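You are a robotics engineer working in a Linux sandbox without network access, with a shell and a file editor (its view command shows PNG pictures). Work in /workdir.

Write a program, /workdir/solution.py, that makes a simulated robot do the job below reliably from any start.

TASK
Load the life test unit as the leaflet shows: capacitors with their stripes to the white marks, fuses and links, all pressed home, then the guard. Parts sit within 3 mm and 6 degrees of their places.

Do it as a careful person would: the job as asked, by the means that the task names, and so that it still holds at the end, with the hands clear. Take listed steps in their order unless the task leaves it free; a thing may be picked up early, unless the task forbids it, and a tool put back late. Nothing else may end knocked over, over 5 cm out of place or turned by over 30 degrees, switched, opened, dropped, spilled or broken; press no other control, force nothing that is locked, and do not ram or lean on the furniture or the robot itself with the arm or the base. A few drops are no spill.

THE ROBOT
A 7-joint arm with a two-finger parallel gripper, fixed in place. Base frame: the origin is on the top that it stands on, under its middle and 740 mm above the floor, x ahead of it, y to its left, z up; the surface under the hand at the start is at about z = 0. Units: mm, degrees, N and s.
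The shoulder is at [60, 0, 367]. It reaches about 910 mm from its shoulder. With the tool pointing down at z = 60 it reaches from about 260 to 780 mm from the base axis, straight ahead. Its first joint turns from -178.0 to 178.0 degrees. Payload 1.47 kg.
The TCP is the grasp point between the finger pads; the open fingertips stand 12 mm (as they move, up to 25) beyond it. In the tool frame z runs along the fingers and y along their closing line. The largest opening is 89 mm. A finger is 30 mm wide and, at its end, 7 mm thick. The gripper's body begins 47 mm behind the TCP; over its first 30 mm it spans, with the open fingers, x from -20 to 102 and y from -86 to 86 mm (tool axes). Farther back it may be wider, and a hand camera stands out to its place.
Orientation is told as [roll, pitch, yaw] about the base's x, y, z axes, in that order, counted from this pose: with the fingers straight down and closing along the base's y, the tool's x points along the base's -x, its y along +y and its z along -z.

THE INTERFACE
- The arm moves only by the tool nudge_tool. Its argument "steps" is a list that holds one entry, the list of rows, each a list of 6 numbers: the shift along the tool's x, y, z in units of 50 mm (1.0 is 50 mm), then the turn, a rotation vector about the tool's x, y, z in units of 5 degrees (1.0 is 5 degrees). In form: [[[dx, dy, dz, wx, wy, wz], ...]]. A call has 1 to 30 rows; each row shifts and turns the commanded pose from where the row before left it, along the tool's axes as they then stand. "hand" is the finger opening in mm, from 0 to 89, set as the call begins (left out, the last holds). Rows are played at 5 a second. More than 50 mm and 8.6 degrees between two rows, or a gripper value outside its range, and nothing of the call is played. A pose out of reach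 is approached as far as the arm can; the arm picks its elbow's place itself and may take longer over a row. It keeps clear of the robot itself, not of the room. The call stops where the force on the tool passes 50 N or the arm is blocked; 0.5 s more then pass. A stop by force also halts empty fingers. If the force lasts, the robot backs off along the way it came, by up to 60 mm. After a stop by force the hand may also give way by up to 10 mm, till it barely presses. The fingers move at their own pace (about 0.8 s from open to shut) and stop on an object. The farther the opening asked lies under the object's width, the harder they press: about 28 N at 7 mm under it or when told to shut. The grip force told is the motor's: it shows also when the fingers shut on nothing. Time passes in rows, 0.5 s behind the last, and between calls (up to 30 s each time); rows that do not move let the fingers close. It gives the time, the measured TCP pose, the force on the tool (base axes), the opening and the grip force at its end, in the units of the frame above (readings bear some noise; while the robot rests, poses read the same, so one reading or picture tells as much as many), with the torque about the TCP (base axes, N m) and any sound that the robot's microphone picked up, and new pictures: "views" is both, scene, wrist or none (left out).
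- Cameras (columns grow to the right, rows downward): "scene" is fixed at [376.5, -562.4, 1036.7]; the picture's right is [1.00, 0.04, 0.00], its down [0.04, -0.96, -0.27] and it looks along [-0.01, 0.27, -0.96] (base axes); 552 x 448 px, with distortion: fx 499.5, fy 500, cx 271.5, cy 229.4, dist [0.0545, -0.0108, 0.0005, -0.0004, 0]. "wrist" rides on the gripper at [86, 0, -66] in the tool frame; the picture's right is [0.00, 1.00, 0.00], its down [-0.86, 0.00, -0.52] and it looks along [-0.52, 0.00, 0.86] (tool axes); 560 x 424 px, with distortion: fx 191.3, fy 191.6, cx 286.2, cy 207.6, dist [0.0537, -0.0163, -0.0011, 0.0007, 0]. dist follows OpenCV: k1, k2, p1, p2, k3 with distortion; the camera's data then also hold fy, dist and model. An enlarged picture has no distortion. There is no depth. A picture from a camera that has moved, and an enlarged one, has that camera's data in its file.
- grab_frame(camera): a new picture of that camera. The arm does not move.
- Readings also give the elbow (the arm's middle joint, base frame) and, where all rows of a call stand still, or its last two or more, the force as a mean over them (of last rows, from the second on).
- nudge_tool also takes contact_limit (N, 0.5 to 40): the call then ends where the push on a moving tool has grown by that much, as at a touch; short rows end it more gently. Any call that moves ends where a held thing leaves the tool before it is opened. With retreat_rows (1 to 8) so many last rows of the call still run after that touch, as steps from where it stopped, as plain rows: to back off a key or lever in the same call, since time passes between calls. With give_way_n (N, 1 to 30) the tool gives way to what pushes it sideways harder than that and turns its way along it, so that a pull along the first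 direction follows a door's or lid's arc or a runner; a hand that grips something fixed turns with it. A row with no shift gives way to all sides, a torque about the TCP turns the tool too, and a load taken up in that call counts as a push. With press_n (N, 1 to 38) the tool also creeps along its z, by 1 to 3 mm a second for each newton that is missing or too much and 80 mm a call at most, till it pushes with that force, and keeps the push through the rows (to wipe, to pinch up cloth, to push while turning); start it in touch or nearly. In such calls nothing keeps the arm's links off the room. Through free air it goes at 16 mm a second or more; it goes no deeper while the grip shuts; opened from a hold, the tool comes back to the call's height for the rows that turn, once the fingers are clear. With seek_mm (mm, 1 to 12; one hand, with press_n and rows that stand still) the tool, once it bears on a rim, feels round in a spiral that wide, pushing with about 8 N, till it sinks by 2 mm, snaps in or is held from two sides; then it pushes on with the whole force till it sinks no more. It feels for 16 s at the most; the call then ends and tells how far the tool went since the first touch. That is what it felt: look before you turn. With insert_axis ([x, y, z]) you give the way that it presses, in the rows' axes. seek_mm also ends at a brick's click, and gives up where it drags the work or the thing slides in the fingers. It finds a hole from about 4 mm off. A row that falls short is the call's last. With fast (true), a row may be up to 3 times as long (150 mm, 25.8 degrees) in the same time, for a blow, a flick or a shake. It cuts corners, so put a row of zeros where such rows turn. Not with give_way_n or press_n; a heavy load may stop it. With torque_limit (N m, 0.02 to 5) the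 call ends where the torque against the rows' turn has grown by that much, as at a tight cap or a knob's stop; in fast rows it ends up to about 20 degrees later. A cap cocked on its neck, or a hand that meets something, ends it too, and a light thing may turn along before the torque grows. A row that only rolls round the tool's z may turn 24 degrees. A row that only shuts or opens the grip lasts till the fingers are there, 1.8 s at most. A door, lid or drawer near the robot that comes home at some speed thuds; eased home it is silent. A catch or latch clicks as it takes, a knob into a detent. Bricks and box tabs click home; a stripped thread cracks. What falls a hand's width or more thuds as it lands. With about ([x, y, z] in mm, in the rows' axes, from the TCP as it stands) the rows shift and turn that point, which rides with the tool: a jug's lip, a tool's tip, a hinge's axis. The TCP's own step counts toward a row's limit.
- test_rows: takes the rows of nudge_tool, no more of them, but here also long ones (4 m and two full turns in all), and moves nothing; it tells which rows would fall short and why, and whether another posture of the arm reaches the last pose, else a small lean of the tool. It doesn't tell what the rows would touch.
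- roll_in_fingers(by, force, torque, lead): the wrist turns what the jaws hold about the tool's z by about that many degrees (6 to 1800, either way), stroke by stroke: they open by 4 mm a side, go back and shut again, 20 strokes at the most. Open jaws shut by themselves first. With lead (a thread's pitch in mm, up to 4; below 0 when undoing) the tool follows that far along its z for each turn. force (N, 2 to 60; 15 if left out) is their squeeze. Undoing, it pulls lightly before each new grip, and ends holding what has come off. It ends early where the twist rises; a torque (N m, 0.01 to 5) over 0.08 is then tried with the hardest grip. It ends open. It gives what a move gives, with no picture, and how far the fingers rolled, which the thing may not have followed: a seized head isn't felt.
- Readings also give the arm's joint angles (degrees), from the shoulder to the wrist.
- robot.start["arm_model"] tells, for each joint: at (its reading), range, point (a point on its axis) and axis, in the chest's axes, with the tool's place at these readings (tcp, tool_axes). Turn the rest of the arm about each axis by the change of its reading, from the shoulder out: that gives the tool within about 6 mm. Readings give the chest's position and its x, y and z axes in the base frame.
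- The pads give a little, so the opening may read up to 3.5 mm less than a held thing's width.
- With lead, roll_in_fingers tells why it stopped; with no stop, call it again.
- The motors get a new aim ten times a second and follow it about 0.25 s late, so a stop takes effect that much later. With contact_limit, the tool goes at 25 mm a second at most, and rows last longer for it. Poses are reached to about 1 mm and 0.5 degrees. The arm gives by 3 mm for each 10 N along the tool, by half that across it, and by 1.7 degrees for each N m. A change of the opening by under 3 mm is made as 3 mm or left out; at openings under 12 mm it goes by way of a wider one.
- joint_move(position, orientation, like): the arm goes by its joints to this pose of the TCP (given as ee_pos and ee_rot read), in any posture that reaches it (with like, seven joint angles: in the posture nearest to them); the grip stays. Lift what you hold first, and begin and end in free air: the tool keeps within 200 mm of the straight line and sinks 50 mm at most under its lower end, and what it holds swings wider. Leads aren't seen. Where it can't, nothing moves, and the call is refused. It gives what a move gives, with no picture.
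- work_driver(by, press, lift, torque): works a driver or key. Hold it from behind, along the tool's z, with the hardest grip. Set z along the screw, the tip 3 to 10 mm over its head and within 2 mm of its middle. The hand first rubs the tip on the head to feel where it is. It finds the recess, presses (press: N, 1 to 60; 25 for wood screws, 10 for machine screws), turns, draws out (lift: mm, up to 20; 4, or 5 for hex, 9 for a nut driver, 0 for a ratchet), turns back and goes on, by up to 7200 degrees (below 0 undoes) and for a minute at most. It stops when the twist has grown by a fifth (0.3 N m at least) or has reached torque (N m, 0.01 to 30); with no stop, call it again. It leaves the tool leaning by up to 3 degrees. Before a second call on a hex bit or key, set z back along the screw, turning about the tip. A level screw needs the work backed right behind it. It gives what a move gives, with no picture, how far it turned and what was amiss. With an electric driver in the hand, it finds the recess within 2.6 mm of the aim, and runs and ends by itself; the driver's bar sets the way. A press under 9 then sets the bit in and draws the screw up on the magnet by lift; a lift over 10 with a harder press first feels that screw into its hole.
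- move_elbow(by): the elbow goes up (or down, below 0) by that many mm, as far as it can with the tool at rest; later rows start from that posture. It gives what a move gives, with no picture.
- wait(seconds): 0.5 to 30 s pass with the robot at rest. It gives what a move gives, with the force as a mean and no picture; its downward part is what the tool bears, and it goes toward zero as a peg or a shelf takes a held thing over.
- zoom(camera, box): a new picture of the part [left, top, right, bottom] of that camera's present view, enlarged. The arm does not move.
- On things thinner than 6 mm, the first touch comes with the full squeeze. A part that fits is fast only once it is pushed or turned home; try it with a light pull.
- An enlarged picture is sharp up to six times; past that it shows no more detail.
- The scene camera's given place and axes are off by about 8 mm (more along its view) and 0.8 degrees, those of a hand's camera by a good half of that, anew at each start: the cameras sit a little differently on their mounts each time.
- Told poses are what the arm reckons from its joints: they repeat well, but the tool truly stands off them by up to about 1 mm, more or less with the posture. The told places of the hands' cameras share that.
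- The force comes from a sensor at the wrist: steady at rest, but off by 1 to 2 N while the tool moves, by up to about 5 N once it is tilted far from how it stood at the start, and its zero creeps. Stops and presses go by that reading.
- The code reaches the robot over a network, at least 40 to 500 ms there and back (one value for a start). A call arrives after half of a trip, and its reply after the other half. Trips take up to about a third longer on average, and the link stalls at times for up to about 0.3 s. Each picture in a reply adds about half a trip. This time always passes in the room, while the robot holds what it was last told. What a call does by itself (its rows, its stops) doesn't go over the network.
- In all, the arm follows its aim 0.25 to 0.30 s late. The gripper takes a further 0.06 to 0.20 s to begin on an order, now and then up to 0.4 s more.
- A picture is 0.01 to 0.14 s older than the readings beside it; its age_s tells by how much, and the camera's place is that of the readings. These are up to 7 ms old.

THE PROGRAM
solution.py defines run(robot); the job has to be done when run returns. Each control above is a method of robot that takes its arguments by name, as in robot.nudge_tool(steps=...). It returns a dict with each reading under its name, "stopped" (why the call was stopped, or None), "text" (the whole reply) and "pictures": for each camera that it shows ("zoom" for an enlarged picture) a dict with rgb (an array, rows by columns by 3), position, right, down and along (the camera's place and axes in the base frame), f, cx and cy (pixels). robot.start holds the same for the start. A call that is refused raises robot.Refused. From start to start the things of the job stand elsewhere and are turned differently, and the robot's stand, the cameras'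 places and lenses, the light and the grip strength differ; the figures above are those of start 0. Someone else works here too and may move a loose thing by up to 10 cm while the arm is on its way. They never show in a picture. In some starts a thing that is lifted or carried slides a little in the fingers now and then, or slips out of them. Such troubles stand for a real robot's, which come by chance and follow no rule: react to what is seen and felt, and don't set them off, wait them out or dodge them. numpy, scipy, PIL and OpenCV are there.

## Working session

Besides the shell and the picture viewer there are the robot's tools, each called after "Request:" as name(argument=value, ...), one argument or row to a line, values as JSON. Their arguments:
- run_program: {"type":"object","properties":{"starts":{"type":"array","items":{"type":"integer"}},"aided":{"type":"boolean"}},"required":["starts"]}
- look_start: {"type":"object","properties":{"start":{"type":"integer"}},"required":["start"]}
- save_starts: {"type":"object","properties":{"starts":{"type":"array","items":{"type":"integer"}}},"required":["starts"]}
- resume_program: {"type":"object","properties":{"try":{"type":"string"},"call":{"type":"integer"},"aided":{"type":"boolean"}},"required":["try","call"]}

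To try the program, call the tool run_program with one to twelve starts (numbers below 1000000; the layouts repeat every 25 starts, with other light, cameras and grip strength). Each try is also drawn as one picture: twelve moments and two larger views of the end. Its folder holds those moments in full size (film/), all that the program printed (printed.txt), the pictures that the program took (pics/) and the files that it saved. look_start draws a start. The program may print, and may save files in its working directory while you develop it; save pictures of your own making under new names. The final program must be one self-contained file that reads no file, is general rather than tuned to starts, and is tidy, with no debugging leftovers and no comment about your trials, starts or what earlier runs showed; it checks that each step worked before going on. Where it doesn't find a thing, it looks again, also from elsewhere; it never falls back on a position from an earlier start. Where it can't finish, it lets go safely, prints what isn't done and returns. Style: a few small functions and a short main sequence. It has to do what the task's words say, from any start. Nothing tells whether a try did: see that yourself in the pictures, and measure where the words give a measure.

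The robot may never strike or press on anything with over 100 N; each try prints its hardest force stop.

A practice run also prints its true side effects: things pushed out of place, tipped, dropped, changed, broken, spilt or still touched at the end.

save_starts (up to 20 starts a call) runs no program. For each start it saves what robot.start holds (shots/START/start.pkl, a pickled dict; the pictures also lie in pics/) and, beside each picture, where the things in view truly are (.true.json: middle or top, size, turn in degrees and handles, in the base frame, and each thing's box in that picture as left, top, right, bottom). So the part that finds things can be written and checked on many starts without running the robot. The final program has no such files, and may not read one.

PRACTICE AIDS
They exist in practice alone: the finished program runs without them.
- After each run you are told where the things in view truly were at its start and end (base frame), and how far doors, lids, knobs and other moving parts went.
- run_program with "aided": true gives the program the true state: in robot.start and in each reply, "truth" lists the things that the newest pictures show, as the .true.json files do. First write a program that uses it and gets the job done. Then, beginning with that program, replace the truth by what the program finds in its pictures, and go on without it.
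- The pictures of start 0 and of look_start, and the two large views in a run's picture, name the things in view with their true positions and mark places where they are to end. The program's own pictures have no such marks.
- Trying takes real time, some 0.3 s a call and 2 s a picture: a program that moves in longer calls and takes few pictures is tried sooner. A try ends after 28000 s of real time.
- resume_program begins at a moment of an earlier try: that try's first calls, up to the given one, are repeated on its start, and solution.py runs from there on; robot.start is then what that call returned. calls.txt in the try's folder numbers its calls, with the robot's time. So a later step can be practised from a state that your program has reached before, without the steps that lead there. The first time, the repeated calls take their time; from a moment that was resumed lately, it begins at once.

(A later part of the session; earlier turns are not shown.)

```bash
cd /workdir; d=runs/033_start75; sed -n 238,282p $d/log.txt | cut -c1-230; sed -n 612,630p $d/calls.txt | cut -c1-260
```

```text
t976 c588 cpu143  MOVE socket6 yellow fuse [ 524.83 -431.3    33.99] True True 1.42 14.36 14.82 -0.26 [ 316.8 -292.8   57.4    0.2   -0.1  135.1] 8.80 18.80
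t986 c591 cpu144  find_unit 0.54 1.32 1.00
t993 c595 cpu144 [069] hover yellow fuse at [ 525.1 -431.    33.9] z[ 0.01 -0.01  1.  ] sup 0.75 col 0.99 mar 0 0.38 0.14 | err [-1.   1.1 -0.7] tilt 1 yaw 107/108
t997 c597 cpu144  down False [0.57 0.15 0.11] [0.1, -0.1, -0.9] 
t999 c598 cpu144  grip 8.80 8.80 27.80 [1.7, -2.3, -3.8]
t1000 c599 cpu144    pull 18.79 1.39 9.20
t1001 c600 cpu144    pull 18.89 -0.19 8.80
t1002 c601 cpu144    pull 16.99 3.51 8.80
t1004 c602 cpu144    pull 15.39 2.31 9.20
t1005 c603 cpu144    pull 14.79 4.61 8.80
t1006 c604 cpu145    pull 14.39 3.41 8.80
t1008 c605 cpu145    pull 13.49 1.01 8.80
t1009 c606 cpu145    pull 12.49 1.82 8.80
t1010 c607 cpu145    pull 11.50 0.82 8.80
t1012 c608 cpu145    pull 10.00 7.32 8.80
t1013 c609 cpu145    pull 10.60 7.42 8.80
t1014 c610 cpu145    pull 10.10 7.12 9.20
t1016 c611 cpu145    pull 10.70 7.32 8.80
t1017 c612 cpu145    pull 10.80 6.22 8.80
t1018 c613 cpu145    pull 11.60 6.42 8.80
t1019 c614 cpu145    pull 11.60 6.12 8.80
t1021 c615 cpu145    pull 11.20 4.92 8.80
t1022 c616 cpu145    pull 10.90 5.32 8.80
t1023 c617 cpu145    pull 10.20 4.52 9.20
t1025 c618 cpu145    pull 9.60 4.02 8.80
t1026 c619 cpu145    pull 8.50 3.12 9.20
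t1027 c620 cpu145    pull 7.49 2.32 8.80
t1029 c621 cpu145    pull 5.79 2.72 8.80
t1030 c622 cpu145    pull 4.29 3.42 8.80
t1031 c623 cpu145    pull 2.99 3.51 8.80
t1033 c624 cpu145    pull 1.49 2.61 8.80
t1034 c625 cpu145    pull 0.79 2.81 8.80
t1036 c626 cpu145  STOPPED nudge_tool stopped in row 4: the held thing left the tool; the commanded pose is now the measured one
t1037 c627 cpu145  PRINT Setback: the part has slipped out
t1037 c627 cpu145  SETBACK the part has slipped out 
t1044 c632 cpu146  find_unit 0.58 9.59 1.00
t1088 c656 cpu159 [070] measure guard at [ 645.2 -378.5   69.7] z[ 0.01  0.02 -1.  ] sup [1. 1.] col [0.96 1.  ] mar 67 | err [-0.1  0.1 46.2] tilt 0 yaw -44/-44
t1097 c662 cpu162 [071] measure yellow fuse at [ 519.  -413.4   41.2] z[-0.02  0.03  1.  ] sup [0.9  0.85] col [0.96 0.97] mar 308 | err [-0.9  0.5 -1.4] tilt 2 yaw 108/108
t1106 c668 cpu165 [072] measure orange fuse at [ 515.3 -555.1   14.6] z[-0.69  0.72 -0.  ] sup [0.89 1.  ] col [0.99 0.99] mar 813 | err [-0.8  0.9 -2.3] tilt 90 yaw -136/-136
t1115 c674 cpu167 [073] measure link at [ 543.7 -580.8   16. ] z[ 0.38 -0.93  0.  ] sup [1.   0.96] col [0.99 0.95] mar 503 | err [-0.6  0.8 -2. ] tilt 90 yaw 22/-158
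t1115 c674 cpu167  stock []
t1115 c674 cpu175  MOVE socket6 yellow fuse [ 518.99 -413.36   41.16] True True 0.76 9.33 7.32 0.13 [ 316.5 -284.9   57.4    0.2   -0.1  135.9] 8.80 18.80
t1127 c677 cpu176  find_unit 0.55 1.29 0.00
t1133 c681 cpu176 [074] hover yellow fuse at [ 518.9 -413.6   41.1] z[-0.02  0.03  1.  ] sup 0.88 col 0.98 mar 0 0.28 0.48 | err [-1.   0.3 -1.5] tilt 2 yaw 108/108
t1137 c683 cpu176  down False [-0.46  0.38  0.1 ] [0.6, 0.0, -0.9] 
612 1024.7 s nudge_tool
613 1026.0 s nudge_tool
614 1027.4 s nudge_tool
615 1028.7 s nudge_tool
616 1030.0 s nudge_tool
617 1031.4 s nudge_tool
618 1032.7 s nudge_tool
619 1034.0 s nudge_tool
620 1035.9 s nudge_tool
621 1037.1 s wait
622 1038.8 s nudge_tool
623 1041.3 s nudge_tool
624 1043.2 s joint_move
625 1044.4 s wait
626 1044.6 s zoom
627 1046.9 s joint_move
628 1048.1 s wait
629 1048.3 s zoom
630 1051.0 s joint_move
```

```bash
cd /workdir; cp solution.py dev/final_034.py; cp -r src dev/src_034
```

```text
(no output)
```

Request:
run_program(
  starts=[200,201,202,203,204,205,206,207,208,209,210,211],
)

```text
start 200: the program ran to its end; ended at 1820 s after 1016 calls; force stops 0; side effects: none; picture: runs/034_start200/film.png
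truly, at the start (base frame, mm): life test unit middle [393.0, -300.0, 30.0], turned -45.0 degrees; clear guard middle [646.0, -391.0, 48.0], turned -45.0 degrees; blue test capacitor middle [181.0, -202.0, 27.0], turned -11.0 degrees; brown test capacitor middle [326.0, -159.0, 25.0], turned -70.0 degrees; blue test capacitor middle [426.0, -32.0, 21.0], turned 34.0 degrees; brown test capacitor middle [243.0, -205.0, 25.0], turned -45.0 degrees; blue test capacitor middle [198.0, -60.0, 27.0], turned -148.0 degrees; brown test capacitor middle [305.0, -10.0, 25.0], turned 174.0 degrees; yellow plug-in fuse middle [526.0, -432.0, 30.0], turned 107.0 degrees; red plug-in fuse middle [336.0, -438.0, 10.0], turned -47.0 degrees; orange plug-in fuse middle [514.0, -571.0, 17.0], turned -137.0 degrees; white link plug middle [452.0, -152.0, 18.0], turned -175.0 degrees; white link plug middle [537.0, -588.0, 18.0], turned 21.0 degrees; leaflet middle [604.0, -23.0, 133.0], turned -45.0 degrees; life test kit board middle [414.0, -279.0, 13.0], turned -45.0 degrees; red banana plug middle [217.0, 69.0, 6.0], turned -45.0 degrees
truly, at the end (base frame, mm): life test unit middle [390.0, -293.0, 30.0], turned -45.0 degrees; clear guard middle [411.0, -271.0, 72.0], turned -45.0 degrees; blue test capacitor middle [471.0, -294.0, 53.0], turned -45.0 degrees; brown test capacitor middle [435.0, -330.0, 49.0], turned -45.0 degrees; blue test capacitor middle [388.0, -212.0, 53.0], turned -45.0 degrees; brown test capacitor middle [429.0, -253.0, 49.0], turned -45.0 degrees; blue test capacitor middle [394.0, -289.0, 53.0], turned -45.0 degrees; brown test capacitor middle [353.0, -248.0, 49.0], turned -45.0 degrees; yellow plug-in fuse middle [315.0, -286.0, 47.0], turned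 135.0 degrees; red plug-in fuse middle [356.0, -327.0, 47.0], turned 135.0 degrees; orange plug-in fuse middle [398.0, -368.0, 47.0], turned 135.0 degrees; white link plug middle [312.0, -331.0, 47.0], turned 135.0 degrees; white link plug middle [353.0, -372.0, 47.0], turned 135.0 degrees; life test kit board middle [411.0, -272.0, 13.0], turned -45.0 degrees; leaflet middle [604.0, -23.0, 133.0], turned -45.0 degrees; red banana plug middle [217.0, 69.0, 6.0], turned -45.0 degrees
Setback: the part has slipped out
The unit is loaded and its guard is on.

start 201: the program ran to its end; ended at 2380 s after 1355 calls; force stops 1, the hardest at 50 N; side effects: none; picture: runs/034_start201/film.png
truly, at the start (base frame, mm): life test unit middle [494.0, 86.0, 30.0], turned -90.0 degrees; clear guard middle [733.0, 180.0, 48.0], turned 0.0 degrees; blue test capacitor middle [243.0, -24.0, 27.0], turned -58.0 degrees; brown test capacitor middle [203.0, 242.0, 25.0], turned -6.0 degrees; blue test capacitor middle [287.0, 246.0, 27.0], turned -1.0 degrees; brown test capacitor middle [177.0, 122.0, 25.0], turned 170.0 degrees; blue test capacitor middle [287.0, 125.0, 27.0], turned -110.0 degrees; brown test capacitor middle [293.0, -22.0, 25.0], turned -76.0 degrees; yellow plug-in fuse middle [682.0, -47.0, 17.0], turned 122.0 degrees; red plug-in fuse middle [800.0, 24.0, 17.0], turned 120.0 degrees; orange plug-in fuse middle [584.0, 256.0, 17.0], turned 14.0 degrees; white link plug middle [598.0, 221.0, 18.0], turned -179.0 degrees; white link plug middle [784.0, -78.0, 12.0], turned -72.0 degrees; life test kit board middle [490.0, 95.0, 13.0], turned 0.0 degrees
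truly, at the end (base frame, mm): life test unit middle [494.0, 86.0, 30.0], turned -90.0 degrees; clear guard middle [525.0, 87.0, 72.0], turned -90.0 degrees; blue test capacitor middle [550.0, 28.0, 53.0], turned -90.0 degrees; brown test capacitor middle [500.0, 28.0, 49.0], turned -90.0 degrees; blue test capacitor middle [500.0, 86.0, 53.0], turned -90.0 degrees; brown test capacitor middle [500.0, 144.0, 49.0], turned -90.0 degrees; blue test capacitor middle [550.0, 144.0, 53.0], turned -90.0 degrees; brown test capacitor middle [551.0, 86.0, 49.0], turned -90.0 degrees; yellow plug-in fuse middle [446.0, 144.0, 47.0], turned 90.0 degrees; red plug-in fuse middle [446.0, 86.0, 47.0], turned -90.0 degrees; orange plug-in fuse middle [446.0, 28.0, 47.0], turned 90.0 degrees; white link plug middle [412.0, 115.0, 47.0], turned 90.0 degrees; white link plug middle [412.0, 57.0, 47.0], turned 90.0 degrees; life test kit board middle [490.0, 95.0, 13.0], turned 0.0 degrees; leaflet middle [411.0, 415.0, 133.0], turned 8.0 degrees; black banana plug middle [875.0, 202.0, 6.0], turned 0.0 degrees
Setback: the part has slipped out
Setback: the arm was stopped on its way: the held thing left the tool; the commanded pose is now the measured one
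Setback: the part has slipped out
The unit is loaded and its guard is on.

start 202: the program ran to its end; ended at 1808 s after 1186 calls; force stops 2, the hardest at 50 N; side effects: none; picture: runs/034_start202/film.png
truly, at the start (base frame, mm): life test unit middle [393.0, -300.0, 30.0], turned -45.0 degrees; clear guard middle [646.0, -391.0, 48.0], turned -45.0 degrees; blue test capacitor middle [129.0, -171.0, 27.0], turned -65.0 degrees; brown test capacitor middle [373.0, -112.0, 25.0], turned -57.0 degrees; blue test capacitor middle [331.0, -154.0, 27.0], turned 36.0 degrees; brown test capacitor middle [371.0, -49.0, 25.0], turned -103.0 degrees; blue test capacitor middle [259.0, 23.0, 27.0], turned -161.0 degrees; brown test capacitor middle [310.0, -20.0, 25.0], turned 8.0 degrees; yellow plug-in fuse middle [261.0, -371.0, 11.0], turned 45.0 degrees; red plug-in fuse middle [537.0, -480.0, 17.0], turned -83.0 degrees; orange plug-in fuse middle [331.0, -445.0, 16.0], turned -39.0 degrees; white link plug middle [481.0, -202.0, 18.0], turned 152.0 degrees; white link plug middle [439.0, -520.0, 18.0], turned -131.0 degrees; life test kit board middle [414.0, -279.0, 13.0], turned -45.0 degrees
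truly, at the end (base frame, mm): life test unit middle [393.0, -301.0, 30.0], turned -45.0 degrees; clear guard middle [414.0, -279.0, 72.0], turned -45.0 degrees; blue test capacitor middle [397.0, -297.0, 53.0], turned -45.0 degrees; brown test capacitor middle [432.0, -261.0, 49.0], turned -45.0 degrees; blue test capacitor middle [474.0, -302.0, 53.0], turned -45.0 degrees; brown test capacitor middle [438.0, -338.0, 49.0], turned -45.0 degrees; blue test capacitor middle [391.0, -220.0, 53.0], turned -45.0 degrees; brown test capacitor middle [356.0, -256.0, 49.0], turned -45.0 degrees; yellow plug-in fuse middle [318.0, -294.0, 47.0], turned 135.0 degrees; red plug-in fuse middle [359.0, -335.0, 47.0], turned 135.0 degrees; orange plug-in fuse middle [400.0, -376.0, 47.0], turned 135.0 degrees; white link plug middle [355.0, -379.0, 47.0], turned 135.0 degrees; white link plug middle [314.0, -338.0, 47.0], turned 135.0 degrees; life test kit board middle [414.0, -279.0, 13.0], turned -45.0 degrees; leaflet middle [665.0, -51.0, 133.0], turned -55.0 degrees
Setback: the arm was stopped on its way: the held thing left the tool; the commanded pose is now the measured one
Setback: the grip is not on the part
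Setback: the orange fuse does not go in
The unit is loaded and its guard is on.

start 203: the program ran to its end; ended at 1947 s after 1048 calls; force stops 0; side effects: none; picture: runs/034_start203/film.png
truly, at the start (base frame, mm): life test unit middle [490.0, 65.0, 30.0], turned 0.0 degrees; clear guard middle [733.0, 180.0, 48.0], turned 0.0 degrees; blue test capacitor middle [221.0, 171.0, 27.0], turned 10.0 degrees; brown test capacitor middle [395.0, 294.0, 12.0], turned 62.0 degrees; blue test capacitor middle [373.0, 199.0, 27.0], turned 67.0 degrees; brown test capacitor middle [175.0, 9.0, 25.0], turned -8.0 degrees; blue test capacitor middle [286.0, 2.0, 27.0], turned 99.0 degrees; brown test capacitor middle [172.0, 112.0, 25.0], turned 88.0 degrees; yellow plug-in fuse middle [681.0, 277.0, 5.0], turned 4.0 degrees; red plug-in fuse middle [710.0, 34.0, 17.0], turned -47.0 degrees; orange plug-in fuse middle [480.0, -72.0, 10.0], turned -2.0 degrees; white link plug middle [555.0, 241.0, 18.0], turned -172.0 degrees; white link plug middle [660.0, -71.0, 15.0], turned 0.0 degrees; life test kit board middle [490.0, 95.0, 13.0], turned 0.0 degrees
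truly, at the end (base frame, mm): life test unit middle [490.0, 65.0, 30.0], turned 0.0 degrees; clear guard middle [490.0, 96.0, 72.0], turned 0.0 degrees; blue test capacitor middle [490.0, 71.0, 53.0], turned 0.0 degrees; brown test capacitor middle [432.0, 71.0, 49.0], turned 0.0 degrees; blue test capacitor middle [432.0, 121.0, 53.0], turned 0.0 degrees; brown test capacitor middle [548.0, 71.0, 49.0], turned 0.0 degrees; blue test capacitor middle [548.0, 121.0, 53.0], turned 0.0 degrees; brown test capacitor middle [490.0, 121.0, 49.0], turned 0.0 degrees; yellow plug-in fuse middle [433.0, 17.0, 47.0], turned -180.0 degrees; red plug-in fuse middle [490.0, 17.0, 47.0], turned -180.0 degrees; orange plug-in fuse middle [548.0, 17.0, 47.0], turned -180.0 degrees; white link plug middle [462.0, -17.0, 47.0], turned -180.0 degrees; white link plug middle [520.0, -17.0, 47.0], turned -180.0 degrees; life test kit board middle [490.0, 95.0, 13.0], turned 0.0 degrees; leaflet middle [532.0, 428.0, 133.0], turned 4.0 degrees
Setback: no brown capacitor is there
The unit is loaded and its guard is on.

start 204: the program ran to its end; ended at 3926 s after 2170 calls; force stops 0; side effects: none; picture: runs/034_start204/film.png
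truly, at the start (base frame, mm): life test unit middle [490.0, 65.0, 30.0], turned 0.0 degrees; clear guard middle [733.0, 180.0, 48.0], turned 0.0 degrees; blue test capacitor middle [245.0, 124.0, 27.0], turned 62.0 degrees; brown test capacitor middle [307.0, 275.0, 13.0], turned 82.0 degrees; blue test capacitor middle [329.0, 39.0, 27.0], turned -65.0 degrees; brown test capacitor middle [242.0, 200.0, 25.0], turned -65.0 degrees; blue test capacitor middle [298.0, -35.0, 27.0], turned -4.0 degrees; brown test capacitor middle [179.0, -7.0, 25.0], turned -45.0 degrees; yellow plug-in fuse middle [767.0, 40.0, 17.0], turned 171.0 degrees; red plug-in fuse middle [729.0, 274.0, 9.0], turned -32.0 degrees; orange plug-in fuse middle [775.0, -63.0, 17.0], turned 177.0 degrees; white link plug middle [540.0, -84.0, 10.0], turned -149.0 degrees; white link plug middle [713.0, -78.0, 12.0], turned 86.0 degrees; life test kit board middle [490.0, 95.0, 13.0], turned 0.0 degrees; leaflet middle [514.0, 412.0, 133.0], turned 5.0 degrees; red banana plug middle [105.0, 202.0, 6.0], turned 0.0 degrees
truly, at the end (base frame, mm): life test unit middle [490.0, 65.0, 30.0], turned 0.0 degrees; clear guard middle [488.0, 94.0, 82.0], turned 0.0 degrees; blue test capacitor middle [548.0, 121.0, 53.0], turned 0.0 degrees; brown test capacitor middle [548.0, 71.0, 49.0], turned 0.0 degrees; blue test capacitor middle [490.0, 71.0, 53.0], turned 0.0 degrees; brown test capacitor middle [432.0, 71.0, 49.0], turned 0.0 degrees; blue test capacitor middle [432.0, 121.0, 53.0], turned 0.0 degrees; brown test capacitor middle [490.0, 121.0, 49.0], turned 0.0 degrees; yellow plug-in fuse middle [433.0, 17.0, 47.0], turned 180.0 degrees; red plug-in fuse middle [490.0, 17.0, 47.0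], turned 180.0 degrees; orange plug-in fuse middle [548.0, 17.0, 47.0], turned 180.0 degrees; white link plug middle [461.0, -17.0, 47.0], turned 180.0 degrees; white link plug middle [520.0, -17.0, 47.0], turned 180.0 degrees; life test kit board middle [490.0, 95.0, 13.0], turned 0.0 degrees; leaflet middle [514.0, 412.0, 133.0], turned 5.0 degrees; black banana plug middle [875.0, 202.0, 6.0], turned 0.0 degrees
Setback: the part in the fingers can't be made out
Setback: joint_move was refused: it found no way there; nothing moved
Setback: the red fuse does not go in
Setback: the arm was stopped on its way: the held thing left the tool; the commanded pose is now the measured one
Setback: the grip is not on the part
Setback: the grip is not on the part
Setback: the grip is not on the part
Setback: the grip is not on the part
Setback: the grip is not on the part
Setback: the guard does not sit in its place
Setback: no place to look from
Setback: no place to look from
Setback: no place to look from
Setback: no place to look from
Setback: no place to look from
Not fitted: guard

start 205: the program ran to its end; ended at 1964 s after 1136 calls; force stops 1, the hardest at 50 N; side effects: none; picture: runs/034_start205/film.png
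truly, at the start (base frame, mm): life test unit middle [490.0, 65.0, 30.0], turned 0.0 degrees; clear guard middle [733.0, 180.0, 48.0], turned 0.0 degrees; blue test capacitor middle [295.0, 204.0, 27.0], turned 46.0 degrees; brown test capacitor middle [346.0, -18.0, 25.0], turned -3.0 degrees; blue test capacitor middle [434.0, 225.0, 27.0], turned -2.0 degrees; brown test capacitor middle [250.0, 21.0, 25.0], turned 16.0 degrees; blue test capacitor middle [304.0, 126.0, 27.0], turned 11.0 degrees; brown test capacitor middle [199.0, 34.0, 25.0], turned -108.0 degrees; yellow plug-in fuse middle [477.0, 222.0, 17.0], turned 87.0 degrees; red plug-in fuse middle [606.0, 270.0, 16.0], turned 161.0 degrees; orange plug-in fuse middle [787.0, -87.0, 5.0], turned 160.0 degrees; white link plug middle [751.0, 264.0, 11.0], turned 176.0 degrees; white link plug middle [785.0, 26.0, 18.0], turned 102.0 degrees; life test kit board middle [490.0, 95.0, 13.0], turned 0.0 degrees
truly, at the end (base frame, mm): life test unit middle [490.0, 65.0, 30.0], turned 0.0 degrees; clear guard middle [490.0, 95.0, 72.0], turned 0.0 degrees; blue test capacitor middle [432.0, 121.0, 53.0], turned 0.0 degrees; brown test capacitor middle [432.0, 71.0, 49.0], turned 0.0 degrees; blue test capacitor middle [490.0, 71.0, 53.0], turned 0.0 degrees; brown test capacitor middle [490.0, 121.0, 49.0], turned 0.0 degrees; blue test capacitor middle [548.0, 121.0, 53.0], turned 0.0 degrees; brown test capacitor middle [548.0, 71.0, 49.0], turned 0.0 degrees; yellow plug-in fuse middle [432.0, 17.0, 47.0], turned 180.0 degrees; red plug-in fuse middle [490.0, 17.0, 47.0], turned 0.0 degrees; orange plug-in fuse middle [548.0, 17.0, 47.0], turned 180.0 degrees; white link plug middle [519.0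, -17.0, 47.0], turned 180.0 degrees; white link plug middle [461.0, -17.0, 47.0], turned 180.0 degrees; life test kit board middle [490.0, 95.0, 13.0], turned 0.0 degrees; leaflet middle [524.0, 400.0, 133.0], turned -1.0 degrees
Setback: no blue capacitor is there
Setback: the part has slipped out
The unit is loaded and its guard is on.

start 206: the program ran to its end; ended at 1888 s after 1134 calls; force stops 0; side effects: none; picture: runs/034_start206/film.png
truly, at the start (base frame, mm): life test unit middle [490.0, 65.0, 30.0], turned 0.0 degrees; clear guard middle [733.0, 180.0, 48.0], turned 0.0 degrees; blue test capacitor middle [210.0, 0.0, 27.0], turned -138.0 degrees; brown test capacitor middle [391.0, 196.0, 25.0], turned 30.0 degrees; blue test capacitor middle [324.0, 23.0, 27.0], turned 129.0 degrees; brown test capacitor middle [217.0, 232.0, 25.0], turned 34.0 degrees; blue test capacitor middle [225.0, 67.0, 27.0], turned -12.0 degrees; brown test capacitor middle [302.0, 222.0, 25.0], turned 46.0 degrees; yellow plug-in fuse middle [674.0, 263.0, 10.0], turned 179.0 degrees; red plug-in fuse middle [765.0, -19.0, 17.0], turned 49.0 degrees; orange plug-in fuse middle [483.0, 249.0, 17.0], turned -128.0 degrees; white link plug middle [789.0, 31.0, 18.0], turned 90.0 degrees; white link plug middle [752.0, 51.0, 18.0], turned 102.0 degrees; leaflet middle [542.0, 421.0, 133.0], turned -8.0 degrees; red test lead middle [85.0, 356.0, 3.0]; red banana plug middle [105.0, 202.0, 6.0], turned 0.0 degrees
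truly, at the end (base frame, mm): life test unit middle [490.0, 65.0, 30.0], turned 0.0 degrees; clear guard middle [490.0, 95.0, 72.0], turned 0.0 degrees; blue test capacitor middle [432.0, 121.0, 53.0], turned 0.0 degrees; brown test capacitor middle [548.0, 71.0, 49.0], turned 0.0 degrees; blue test capacitor middle [490.0, 71.0, 53.0], turned 0.0 degrees; brown test capacitor middle [432.0, 71.0, 49.0], turned 0.0 degrees; blue test capacitor middle [548.0, 121.0, 53.0], turned 0.0 degrees; brown test capacitor middle [490.0, 121.0, 49.0], turned 0.0 degrees; yellow plug-in fuse middle [432.0, 17.0, 47.0], turned -180.0 degrees; red plug-in fuse middle [490.0, 17.0, 47.0], turned -180.0 degrees; orange plug-in fuse middle [548.0, 17.0, 47.0], turned -180.0 degrees; white link plug middle [462.0, -17.0, 47.0], turned -180.0 degrees; white link plug middle [519.0, -17.0, 47.0], turned -180.0 degrees; life test kit board middle [490.0, 95.0, 13.0], turned 0.0 degrees; leaflet middle [542.0, 421.0, 133.0], turned -8.0 degrees
Setback: joint_move was refused: it found no way there; nothing moved
Setback: joint_move was refused: it found no way there; nothing moved
The unit is loaded and its guard is on.

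start 207: the program ran to its end; ended at 2047 s after 1308 calls; force stops 2, the hardest at 50 N; side effects: none; picture: runs/034_start207/film.png
truly, at the start (base frame, mm): life test unit middle [537.0, -242.0, 30.0], turned -91.0 degrees; clear guard middle [370.0, -17.0, 48.0], turned 90.0 degrees; blue test capacitor middle [510.0, -593.0, 27.0], turned 26.0 degrees; brown test capacitor middle [317.0, -372.0, 25.0], turned 103.0 degrees; blue test capacitor middle [355.0, -624.0, 21.0], turned -74.0 degrees; brown test capacitor middle [323.0, -475.0, 24.0], turned 2.0 degrees; blue test capacitor middle [588.0, -508.0, 27.0], turned -5.0 degrees; brown test capacitor middle [344.0, -444.0, 25.0], turned -47.0 degrees; yellow plug-in fuse middle [298.0, -170.0, 17.0], turned 9.0 degrees; red plug-in fuse middle [327.0, -222.0, 17.0], turned -46.0 degrees; orange plug-in fuse middle [346.0, -160.0, 17.0], turned -45.0 degrees; white link plug middle [387.0, -343.0, 18.0], turned 21.0 degrees; white link plug middle [599.0, 46.0, 18.0], turned 41.0 degrees; black banana plug middle [348.0, 125.0, 6.0], turned 90.0 degrees; black banana plug middle [348.0, 165.0, 6.0], turned 90.0 degrees; green banana plug middle [348.0, 210.0, 6.0], turned 90.0 degrees
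truly, at the end (base frame, mm): life test unit middle [539.0, -241.0, 30.0], turned -91.0 degrees; clear guard middle [570.0, -241.0, 71.0], turned 89.0 degrees; blue test capacitor middle [596.0, -184.0, 51.0], turned -91.0 degrees; brown test capacitor middle [544.0, -299.0, 50.0], turned -91.0 degrees; blue test capacitor middle [545.0, -241.0, 53.0], turned -91.0 degrees; brown test capacitor middle [546.0, -183.0, 48.0], turned -91.0 degrees; blue test capacitor middle [594.0, -300.0, 53.0], turned -91.0 degrees; brown test capacitor middle [595.0, -242.0, 48.0], turned -91.0 degrees; yellow plug-in fuse middle [492.0, -182.0, 47.0], turned 89.0 degrees; red plug-in fuse middle [491.0, -240.0, 48.0], turned 89.0 degrees; orange plug-in fuse middle [490.0, -298.0, 49.0], turned 89.0 degrees; white link plug middle [458.0, -210.0, 48.0], turned 89.0 degrees; white link plug middle [456.0, -269.0, 49.0], turned 89.0 degrees; life test kit board middle [455.0, -260.0, 13.0], turned 90.0 degrees
Setback: the arm was stopped on its way: the held thing left the tool; the commanded pose is now the measured one
Setback: the part has slipped out
Setback: the arm was stopped on its way: the held thing left the tool; the commanded pose is now the measured one
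Setback: the arm was stopped on its way: the held thing left the tool; the commanded pose is now the measured one
The unit is loaded and its guard is on.

start 208: the program ran to its end; ended at 1523 s after 990 calls; force stops 1, the hardest at 50 N; side effects: none; picture: runs/034_start208/film.png
truly, at the start (base frame, mm): life test unit middle [490.0, 65.0, 30.0], turned 0.0 degrees; clear guard middle [733.0, 180.0, 48.0], turned 0.0 degrees; blue test capacitor middle [315.0, 227.0, 27.0], turned -48.0 degrees; brown test capacitor middle [414.0, 249.0, 24.0], turned 171.0 degrees; blue test capacitor middle [315.0, 65.0, 37.0], turned -180.0 degrees; brown test capacitor middle [307.0, 0.0, 25.0], turned -95.0 degrees; blue test capacitor middle [256.0, 156.0, 37.0], turned 31.0 degrees; brown test capacitor middle [249.0, 229.0, 25.0], turned -46.0 degrees; yellow plug-in fuse middle [740.0, 43.0, 17.0], turned 57.0 degrees; red plug-in fuse middle [546.0, -70.0, 14.0], turned 31.0 degrees; orange plug-in fuse middle [457.0, 197.0, 17.0], turned -50.0 degrees; white link plug middle [781.0, -33.0, 18.0], turned 89.0 degrees; white link plug middle [736.0, -38.0, 18.0], turned 153.0 degrees; leaflet middle [419.0, 417.0, 133.0], turned -1.0 degrees; life test kit board middle [490.0, 95.0, 13.0], turned 0.0 degrees
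truly, at the end (base frame, mm): life test unit middle [490.0, 65.0, 30.0], turned 0.0 degrees; clear guard middle [490.0, 96.0, 72.0], turned 0.0 degrees; blue test capacitor middle [490.0, 71.0, 53.0], turned 0.0 degrees; brown test capacitor middle [432.0, 71.0, 49.0], turned 0.0 degrees; blue test capacitor middle [432.0, 121.0, 53.0], turned 0.0 degrees; brown test capacitor middle [490.0, 121.0, 49.0], turned 0.0 degrees; blue test capacitor middle [548.0, 121.0, 53.0], turned 0.0 degrees; brown test capacitor middle [548.0, 71.0, 49.0], turned 0.0 degrees; yellow plug-in fuse middle [432.0, 17.0, 47.0], turned 180.0 degrees; red plug-in fuse middle [490.0, 17.0, 47.0], turned 180.0 degrees; orange plug-in fuse middle [549.0, 17.0, 47.0], turned 180.0 degrees; white link plug middle [461.0, -17.0, 47.0], turned 180.0 degrees; white link plug middle [519.0, -17.0, 47.0], turned 180.0 degrees; life test kit board middle [490.0, 95.0, 13.0], turned 0.0 degrees; leaflet middle [419.0, 417.0, 133.0], turned -1.0 degrees
The unit is loaded and its guard is on.

start 209: the program ran to its end; ended at 2410 s after 1250 calls; force stops 0; side effects: none; picture: runs/034_start209/film.png
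truly, at the start (base frame, mm): life test unit middle [378.0, -294.0, 30.0], turned 39.0 degrees; clear guard middle [646.0, -391.0, 48.0], turned -45.0 degrees; blue test capacitor middle [257.0, 37.0, 27.0], turned 127.0 degrees; brown test capacitor middle [396.0, -70.0, 25.0], turned -131.0 degrees; blue test capacitor middle [483.0, -167.0, 27.0], turned -158.0 degrees; brown test capacitor middle [296.0, -147.0, 25.0], turned 25.0 degrees; blue test capacitor middle [232.0, -93.0, 27.0], turned -82.0 degrees; brown test capacitor middle [330.0, -39.0, 25.0], turned -48.0 degrees; yellow plug-in fuse middle [513.0, -552.0, 17.0], turned -2.0 degrees; red plug-in fuse middle [576.0, -285.0, 17.0], turned -60.0 degrees; orange plug-in fuse middle [645.0, -266.0, 9.0], turned 156.0 degrees; white link plug middle [441.0, -527.0, 18.0], turned 16.0 degrees; white link plug middle [398.0, -508.0, 12.0], turned -135.0 degrees; leaflet middle [632.0, -44.0, 133.0], turned -47.0 degrees; red banana plug middle [217.0, 69.0, 6.0], turned -45.0 degrees; red test lead middle [312.0, 192.0, 3.0]
truly, at the end (base frame, mm): life test unit middle [378.0, -294.0, 30.0], turned 39.0 degrees; clear guard middle [358.0, -270.0, 72.0], turned -141.0 degrees; blue test capacitor middle [387.0, -214.0, 53.0], turned 39.0 degrees; brown test capacitor middle [343.0, -251.0, 49.0], turned 39.0 degrees; blue test capacitor middle [297.0, -287.0, 53.0], turned 39.0 degrees; brown test capacitor middle [419.0, -253.0, 49.0], turned 39.0 degrees; blue test capacitor middle [374.0, -289.0, 53.0], turned 39.0 degrees; brown test capacitor middle [329.0, -326.0, 49.0], turned 39.0 degrees; yellow plug-in fuse middle [363.0, -368.0, 47.0], turned -141.0 degrees; red plug-in fuse middle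 [408.0, -331.0, 47.0], turned 39.0 degrees; orange plug-in fuse middle [453.0, -295.0, 47.0], turned -141.0 degrees; white link plug middle [452.0, -339.0, 47.0], turned -141.0 degrees; white link plug middle [407.0, -376.0, 47.0], turned -141.0 degrees; life test kit board middle [414.0, -279.0, 13.0], turned -45.0 degrees; leaflet middle [632.0, -44.0, 133.0], turned -47.0 degrees; red banana plug middle [217.0, 69.0, 6.0], turned -45.0 degrees
Setback: the grip is not on the part
Setback: the grip is not on the part
Setback: the grip is not on the part
The unit is loaded and its guard is on.

start 210: the program ran to its end; ended at 2024 s after 1150 calls; force stops 0; side effects: none; picture: runs/034_start210/film.png
truly, at the start (base frame, mm): life test unit middle [490.0, 65.0, 30.0], turned 0.0 degrees; clear guard middle [733.0, 180.0, 48.0], turned 0.0 degrees; blue test capacitor middle [193.0, 7.0, 27.0], turned 83.0 degrees; brown test capacitor middle [341.0, 197.0, 25.0], turned -129.0 degrees; blue test capacitor middle [302.0, -45.0, 27.0], turned 55.0 degrees; brown test capacitor middle [184.0, 68.0, 33.0], turned -125.0 degrees; blue test capacitor middle [273.0, 222.0, 27.0], turned 63.0 degrees; brown test capacitor middle [216.0, 205.0, 25.0], turned 50.0 degrees; yellow plug-in fuse middle [772.0, -59.0, 17.0], turned -126.0 degrees; red plug-in fuse middle [743.0, 95.0, 17.0], turned 106.0 degrees; orange plug-in fuse middle [698.0, 90.0, 17.0], turned 133.0 degrees; white link plug middle [756.0, 270.0, 6.0], turned -96.0 degrees; white link plug middle [711.0, -50.0, 18.0], turned 104.0 degrees; leaflet middle [477.0, 439.0, 133.0], turned 8.0 degrees; red test lead middle [85.0, 356.0, 3.0]; red banana plug middle [105.0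, 202.0, 6.0], turned 0.0 degrees
truly, at the end (base frame, mm): life test unit middle [490.0, 65.0, 30.0], turned 0.0 degrees; clear guard middle [490.0, 96.0, 72.0], turned 0.0 degrees; blue test capacitor middle [490.0, 71.0, 53.0], turned 0.0 degrees; brown test capacitor middle [548.0, 71.0, 49.0], turned 0.0 degrees; blue test capacitor middle [432.0, 121.0, 53.0], turned 0.0 degrees; brown test capacitor middle [490.0, 121.0, 49.0], turned 0.0 degrees; blue test capacitor middle [548.0, 121.0, 53.0], turned 0.0 degrees; brown test capacitor middle [432.0, 71.0, 49.0], turned 0.0 degrees; yellow plug-in fuse middle [432.0, 17.0, 47.0], turned 180.0 degrees; red plug-in fuse middle [490.0, 17.0, 47.0], turned 0.0 degrees; orange plug-in fuse middle [548.0, 17.0, 47.0], turned 180.0 degrees; white link plug middle [519.0, -17.0, 47.0], turned 180.0 degrees; white link plug middle [461.0, -17.0, 47.0], turned 180.0 degrees; life test kit board middle [490.0, 95.0, 13.0], turned 0.0 degrees; leaflet middle [477.0, 439.0, 133.0], turned 8.0 degrees
Setback: the part has slipped out
Setback: the arm was stopped on its way: the held thing left the tool; the commanded pose is now the measured one
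Setback: the arm was stopped on its way: the held thing left the tool; the commanded pose is now the measured one
The unit is loaded and its guard is on.

start 211: the program ran to its end; ended at 2137 s after 1241 calls; force stops 2, the hardest at 50 N; side effects: none; picture: runs/034_start211/film.png
truly, at the start (base frame, mm): life test unit middle [393.0, -300.0, 30.0], turned -45.0 degrees; clear guard middle [646.0, -391.0, 48.0], turned -45.0 degrees; blue test capacitor middle [285.0, -146.0, 27.0], turned -125.0 degrees; brown test capacitor middle [480.0, -142.0, 24.0], turned -57.0 degrees; blue test capacitor middle [311.0, 27.0, 27.0], turned 41.0 degrees; brown test capacitor middle [152.0, -166.0, 25.0], turned -52.0 degrees; blue test capacitor middle [220.0, -19.0, 27.0], turned 162.0 degrees; brown test capacitor middle [178.0, -208.0, 25.0], turned 60.0 degrees; yellow plug-in fuse middle [581.0, -482.0, 23.0], turned -155.0 degrees; red plug-in fuse middle [503.0, -446.0, 17.0], turned 135.0 degrees; orange plug-in fuse middle [491.0, -563.0, 17.0], turned 128.0 degrees; white link plug middle [589.0, -266.0, 18.0], turned -92.0 degrees; white link plug middle [346.0, -469.0, 17.0], turned -49.0 degrees; life test kit board middle [414.0, -279.0, 13.0], turned -45.0 degrees
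truly, at the end (base frame, mm): life test unit middle [393.0, -301.0, 30.0], turned -45.0 degrees; clear guard middle [415.0, -278.0, 72.0], turned -45.0 degrees; blue test capacitor middle [473.0, -302.0, 53.0], turned -45.0 degrees; brown test capacitor middle [356.0, -256.0, 49.0], turned -45.0 degrees; blue test capacitor middle [391.0, -220.0, 53.0], turned -45.0 degrees; brown test capacitor middle [432.0, -261.0, 49.0], turned -45.0 degrees; blue test capacitor middle [397.0, -297.0, 53.0], turned -45.0 degrees; brown test capacitor middle [438.0, -338.0, 49.0], turned -45.0 degrees; yellow plug-in fuse middle [318.0, -294.0, 47.0], turned 135.0 degrees; red plug-in fuse middle [359.0, -335.0, 47.0], turned 135.0 degrees; orange plug-in fuse middle [400.0, -376.0, 47.0], turned 135.0 degrees; white link plug middle [315.0, -339.0, 47.0], turned 135.0 degrees; white link plug middle [356.0, -380.0, 47.0], turned 135.0 degrees; life test kit board middle [414.0, -280.0, 13.0], turned -45.0 degrees; leaflet middle [687.0, -124.0, 133.0], turned -46.0 degrees
Setback: the part in the fingers can't be made out
Setback: the arm was stopped on its way: the held thing left the tool; the commanded pose is now the measured one
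The unit is loaded and its guard is on.
```

```bash
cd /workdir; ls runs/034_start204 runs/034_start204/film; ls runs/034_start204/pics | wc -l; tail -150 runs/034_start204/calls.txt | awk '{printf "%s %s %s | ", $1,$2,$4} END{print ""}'
```

```text
runs/034_start204:
calls.txt
film
film.png
pics
printed.txt
solution.py

runs/034_start204/film:
00_0s.png
01_82s.png
02_169s.png
03_348s.png
04_666s.png
05_916s.png
06_1392s.png
07_1899s.png
08_2461s.png
09_2881s.png
10_3365s.png
11_3926s.png
842
1999 3652.2 zoom | 2000 3654.8 joint_move | 2001 3656.2 wait | 2002 3656.5 zoom | 2003 3661.3 joint_move | 2004 3662.7 wait | 2005 3663.1 zoom | 2006 3667.8 joint_move | 2007 3670.3 joint_move | 2008 3671.6 joint_move | 2009 3672.9 wait | 2010 3673.3 zoom | 2011 3676.7 joint_move | 2012 3678.0 wait | 2013 3678.4 zoom | 2014 3681.2 joint_move | 2015 3682.6 wait | 2016 3683.0 zoom | 2017 3686.2 joint_move | 2018 3687.6 wait | 2019 3687.9 zoom | 2020 3690.9 nudge_tool | 2021 3693.7 nudge_tool | 2022 3695.6 joint_move | 2023 3697.0 wait | 2024 3697.3 zoom | 2025 3699.6 joint_move | 2026 3700.9 wait | 2027 3701.3 zoom | 2028 3703.5 joint_move | 2029 3704.8 wait | 2030 3705.2 zoom | 2031 3707.2 joint_move | 2032 3708.6 wait | 2033 3708.9 zoom | 2034 3711.1 joint_move | 2035 3712.5 wait | 2036 3712.8 zoom | 2037 3714.9 joint_move | 2038 3716.3 wait | 2039 3716.6 zoom | 2040 3727.1 joint_move | 2041 3728.5 wait | 2042 3728.8 zoom | 2043 3731.9 joint_move | 2044 3733.3 wait | 2045 3733.7 zoom | 2046 3737.6 joint_move | 2047 3740.0 joint_move | 2048 3741.3 wait | 2049 3741.7 zoom | 2050 3745.1 joint_move | 2051 3746.4 wait | 2052 3746.8 zoom | 2053 3750.0 joint_move | 2054 3752.7 joint_move | 2055 3754.0 wait | 2056 3754.3 zoom | 2057 3757.2 joint_move | 2058 3758.5 wait | 2059 3758.9 zoom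 | 2060 3761.7 joint_move | 2061 3763.1 wait | 2062 3763.5 zoom | 2063 3766.4 joint_move | 2064 3768.9 joint_move | 2065 3770.2 wait | 2066 3770.6 zoom | 2067 3774.8 joint_move | 2068 3776.2 wait | 2069 3776.5 zoom | 2070 3779.5 joint_move | 2071 3781.9 joint_move | 2072 3783.4 joint_move | 2073 3784.8 wait | 2074 3785.2 zoom | 2075 3789.4 joint_move | 2076 3790.8 wait | 2077 3791.2 zoom | 2078 3794.8 joint_move | 2079 3798.4 joint_move | 2080 3799.8 wait | 2081 3800.1 zoom | 2082 3802.9 joint_move | 2083 3804.3 wait | 2084 3804.7 zoom | 2085 3808.0 joint_move | 2086 3809.3 wait | 2087 3809.7 zoom | 2088 3812.9 nudge_tool | 2089 3815.6 nudge_tool | 2090 3817.6 joint_move | 2091 3818.9 wait | 2092 3819.3 zoom | 2093 3822.2 joint_move | 2094 3823.5 wait | 2095 3823.9 zoom | 2096 3826.7 joint_move | 2097 3828.1 wait | 2098 3828.4 zoom | 2099 3831.3 joint_move | 2100 3832.7 wait | 2101 3833.0 zoom | 2102 3834.9 joint_move | 2103 3836.3 wait | 2104 3836.7 zoom | 2105 3839.7 joint_move | 2106 3841.0 wait | 2107 3841.4 zoom | 2108 3851.9 joint_move | 2109 3853.2 wait | 2110 3853.6 zoom | 2111 3856.4 joint_move | 2112 3857.7 wait | 2113 3858.1 zoom | 2114 3862.8 joint_move | 2115 3864.1 wait | 2116 3864.4 zoom | 2117 3867.2 joint_move | 2118 3868.6 wait | 2119 3868.9 zoom | 2120 3873.3 joint_move | 2121 3874.7 wait | 2122 3875.0 zoom | 2123 3878.7 joint_move | 2124 3880.0 wait | 2125 3880.3 zoom | 2126 3884.4 joint_move | 2127 3885.7 wait | 2128 3886.1 zoom | 2129 3890.2 joint_move | 2130 3892.7 joint_move | 2131 3894.3 joint_move | 2132 3895.7 wait | 2133 3896.0 zoom | 2134 3899.3 joint_move | 2135 3900.6 wait | 2136 3901.0 zoom | 2137 3903.3 joint_move | 2138 3905.7 joint_move | 2139 3908.2 joint_move | 2140 3909.5 wait | 2141 3909.9 zoom | 2142 3913.9 joint_move | 2143 3915.3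 wait | 2144 3915.6 zoom | 2145 3918.5 joint_move | 2146 3919.8 wait | 2147 3920.2 zoom | 2148 3925.6 nudge_tool | 
```

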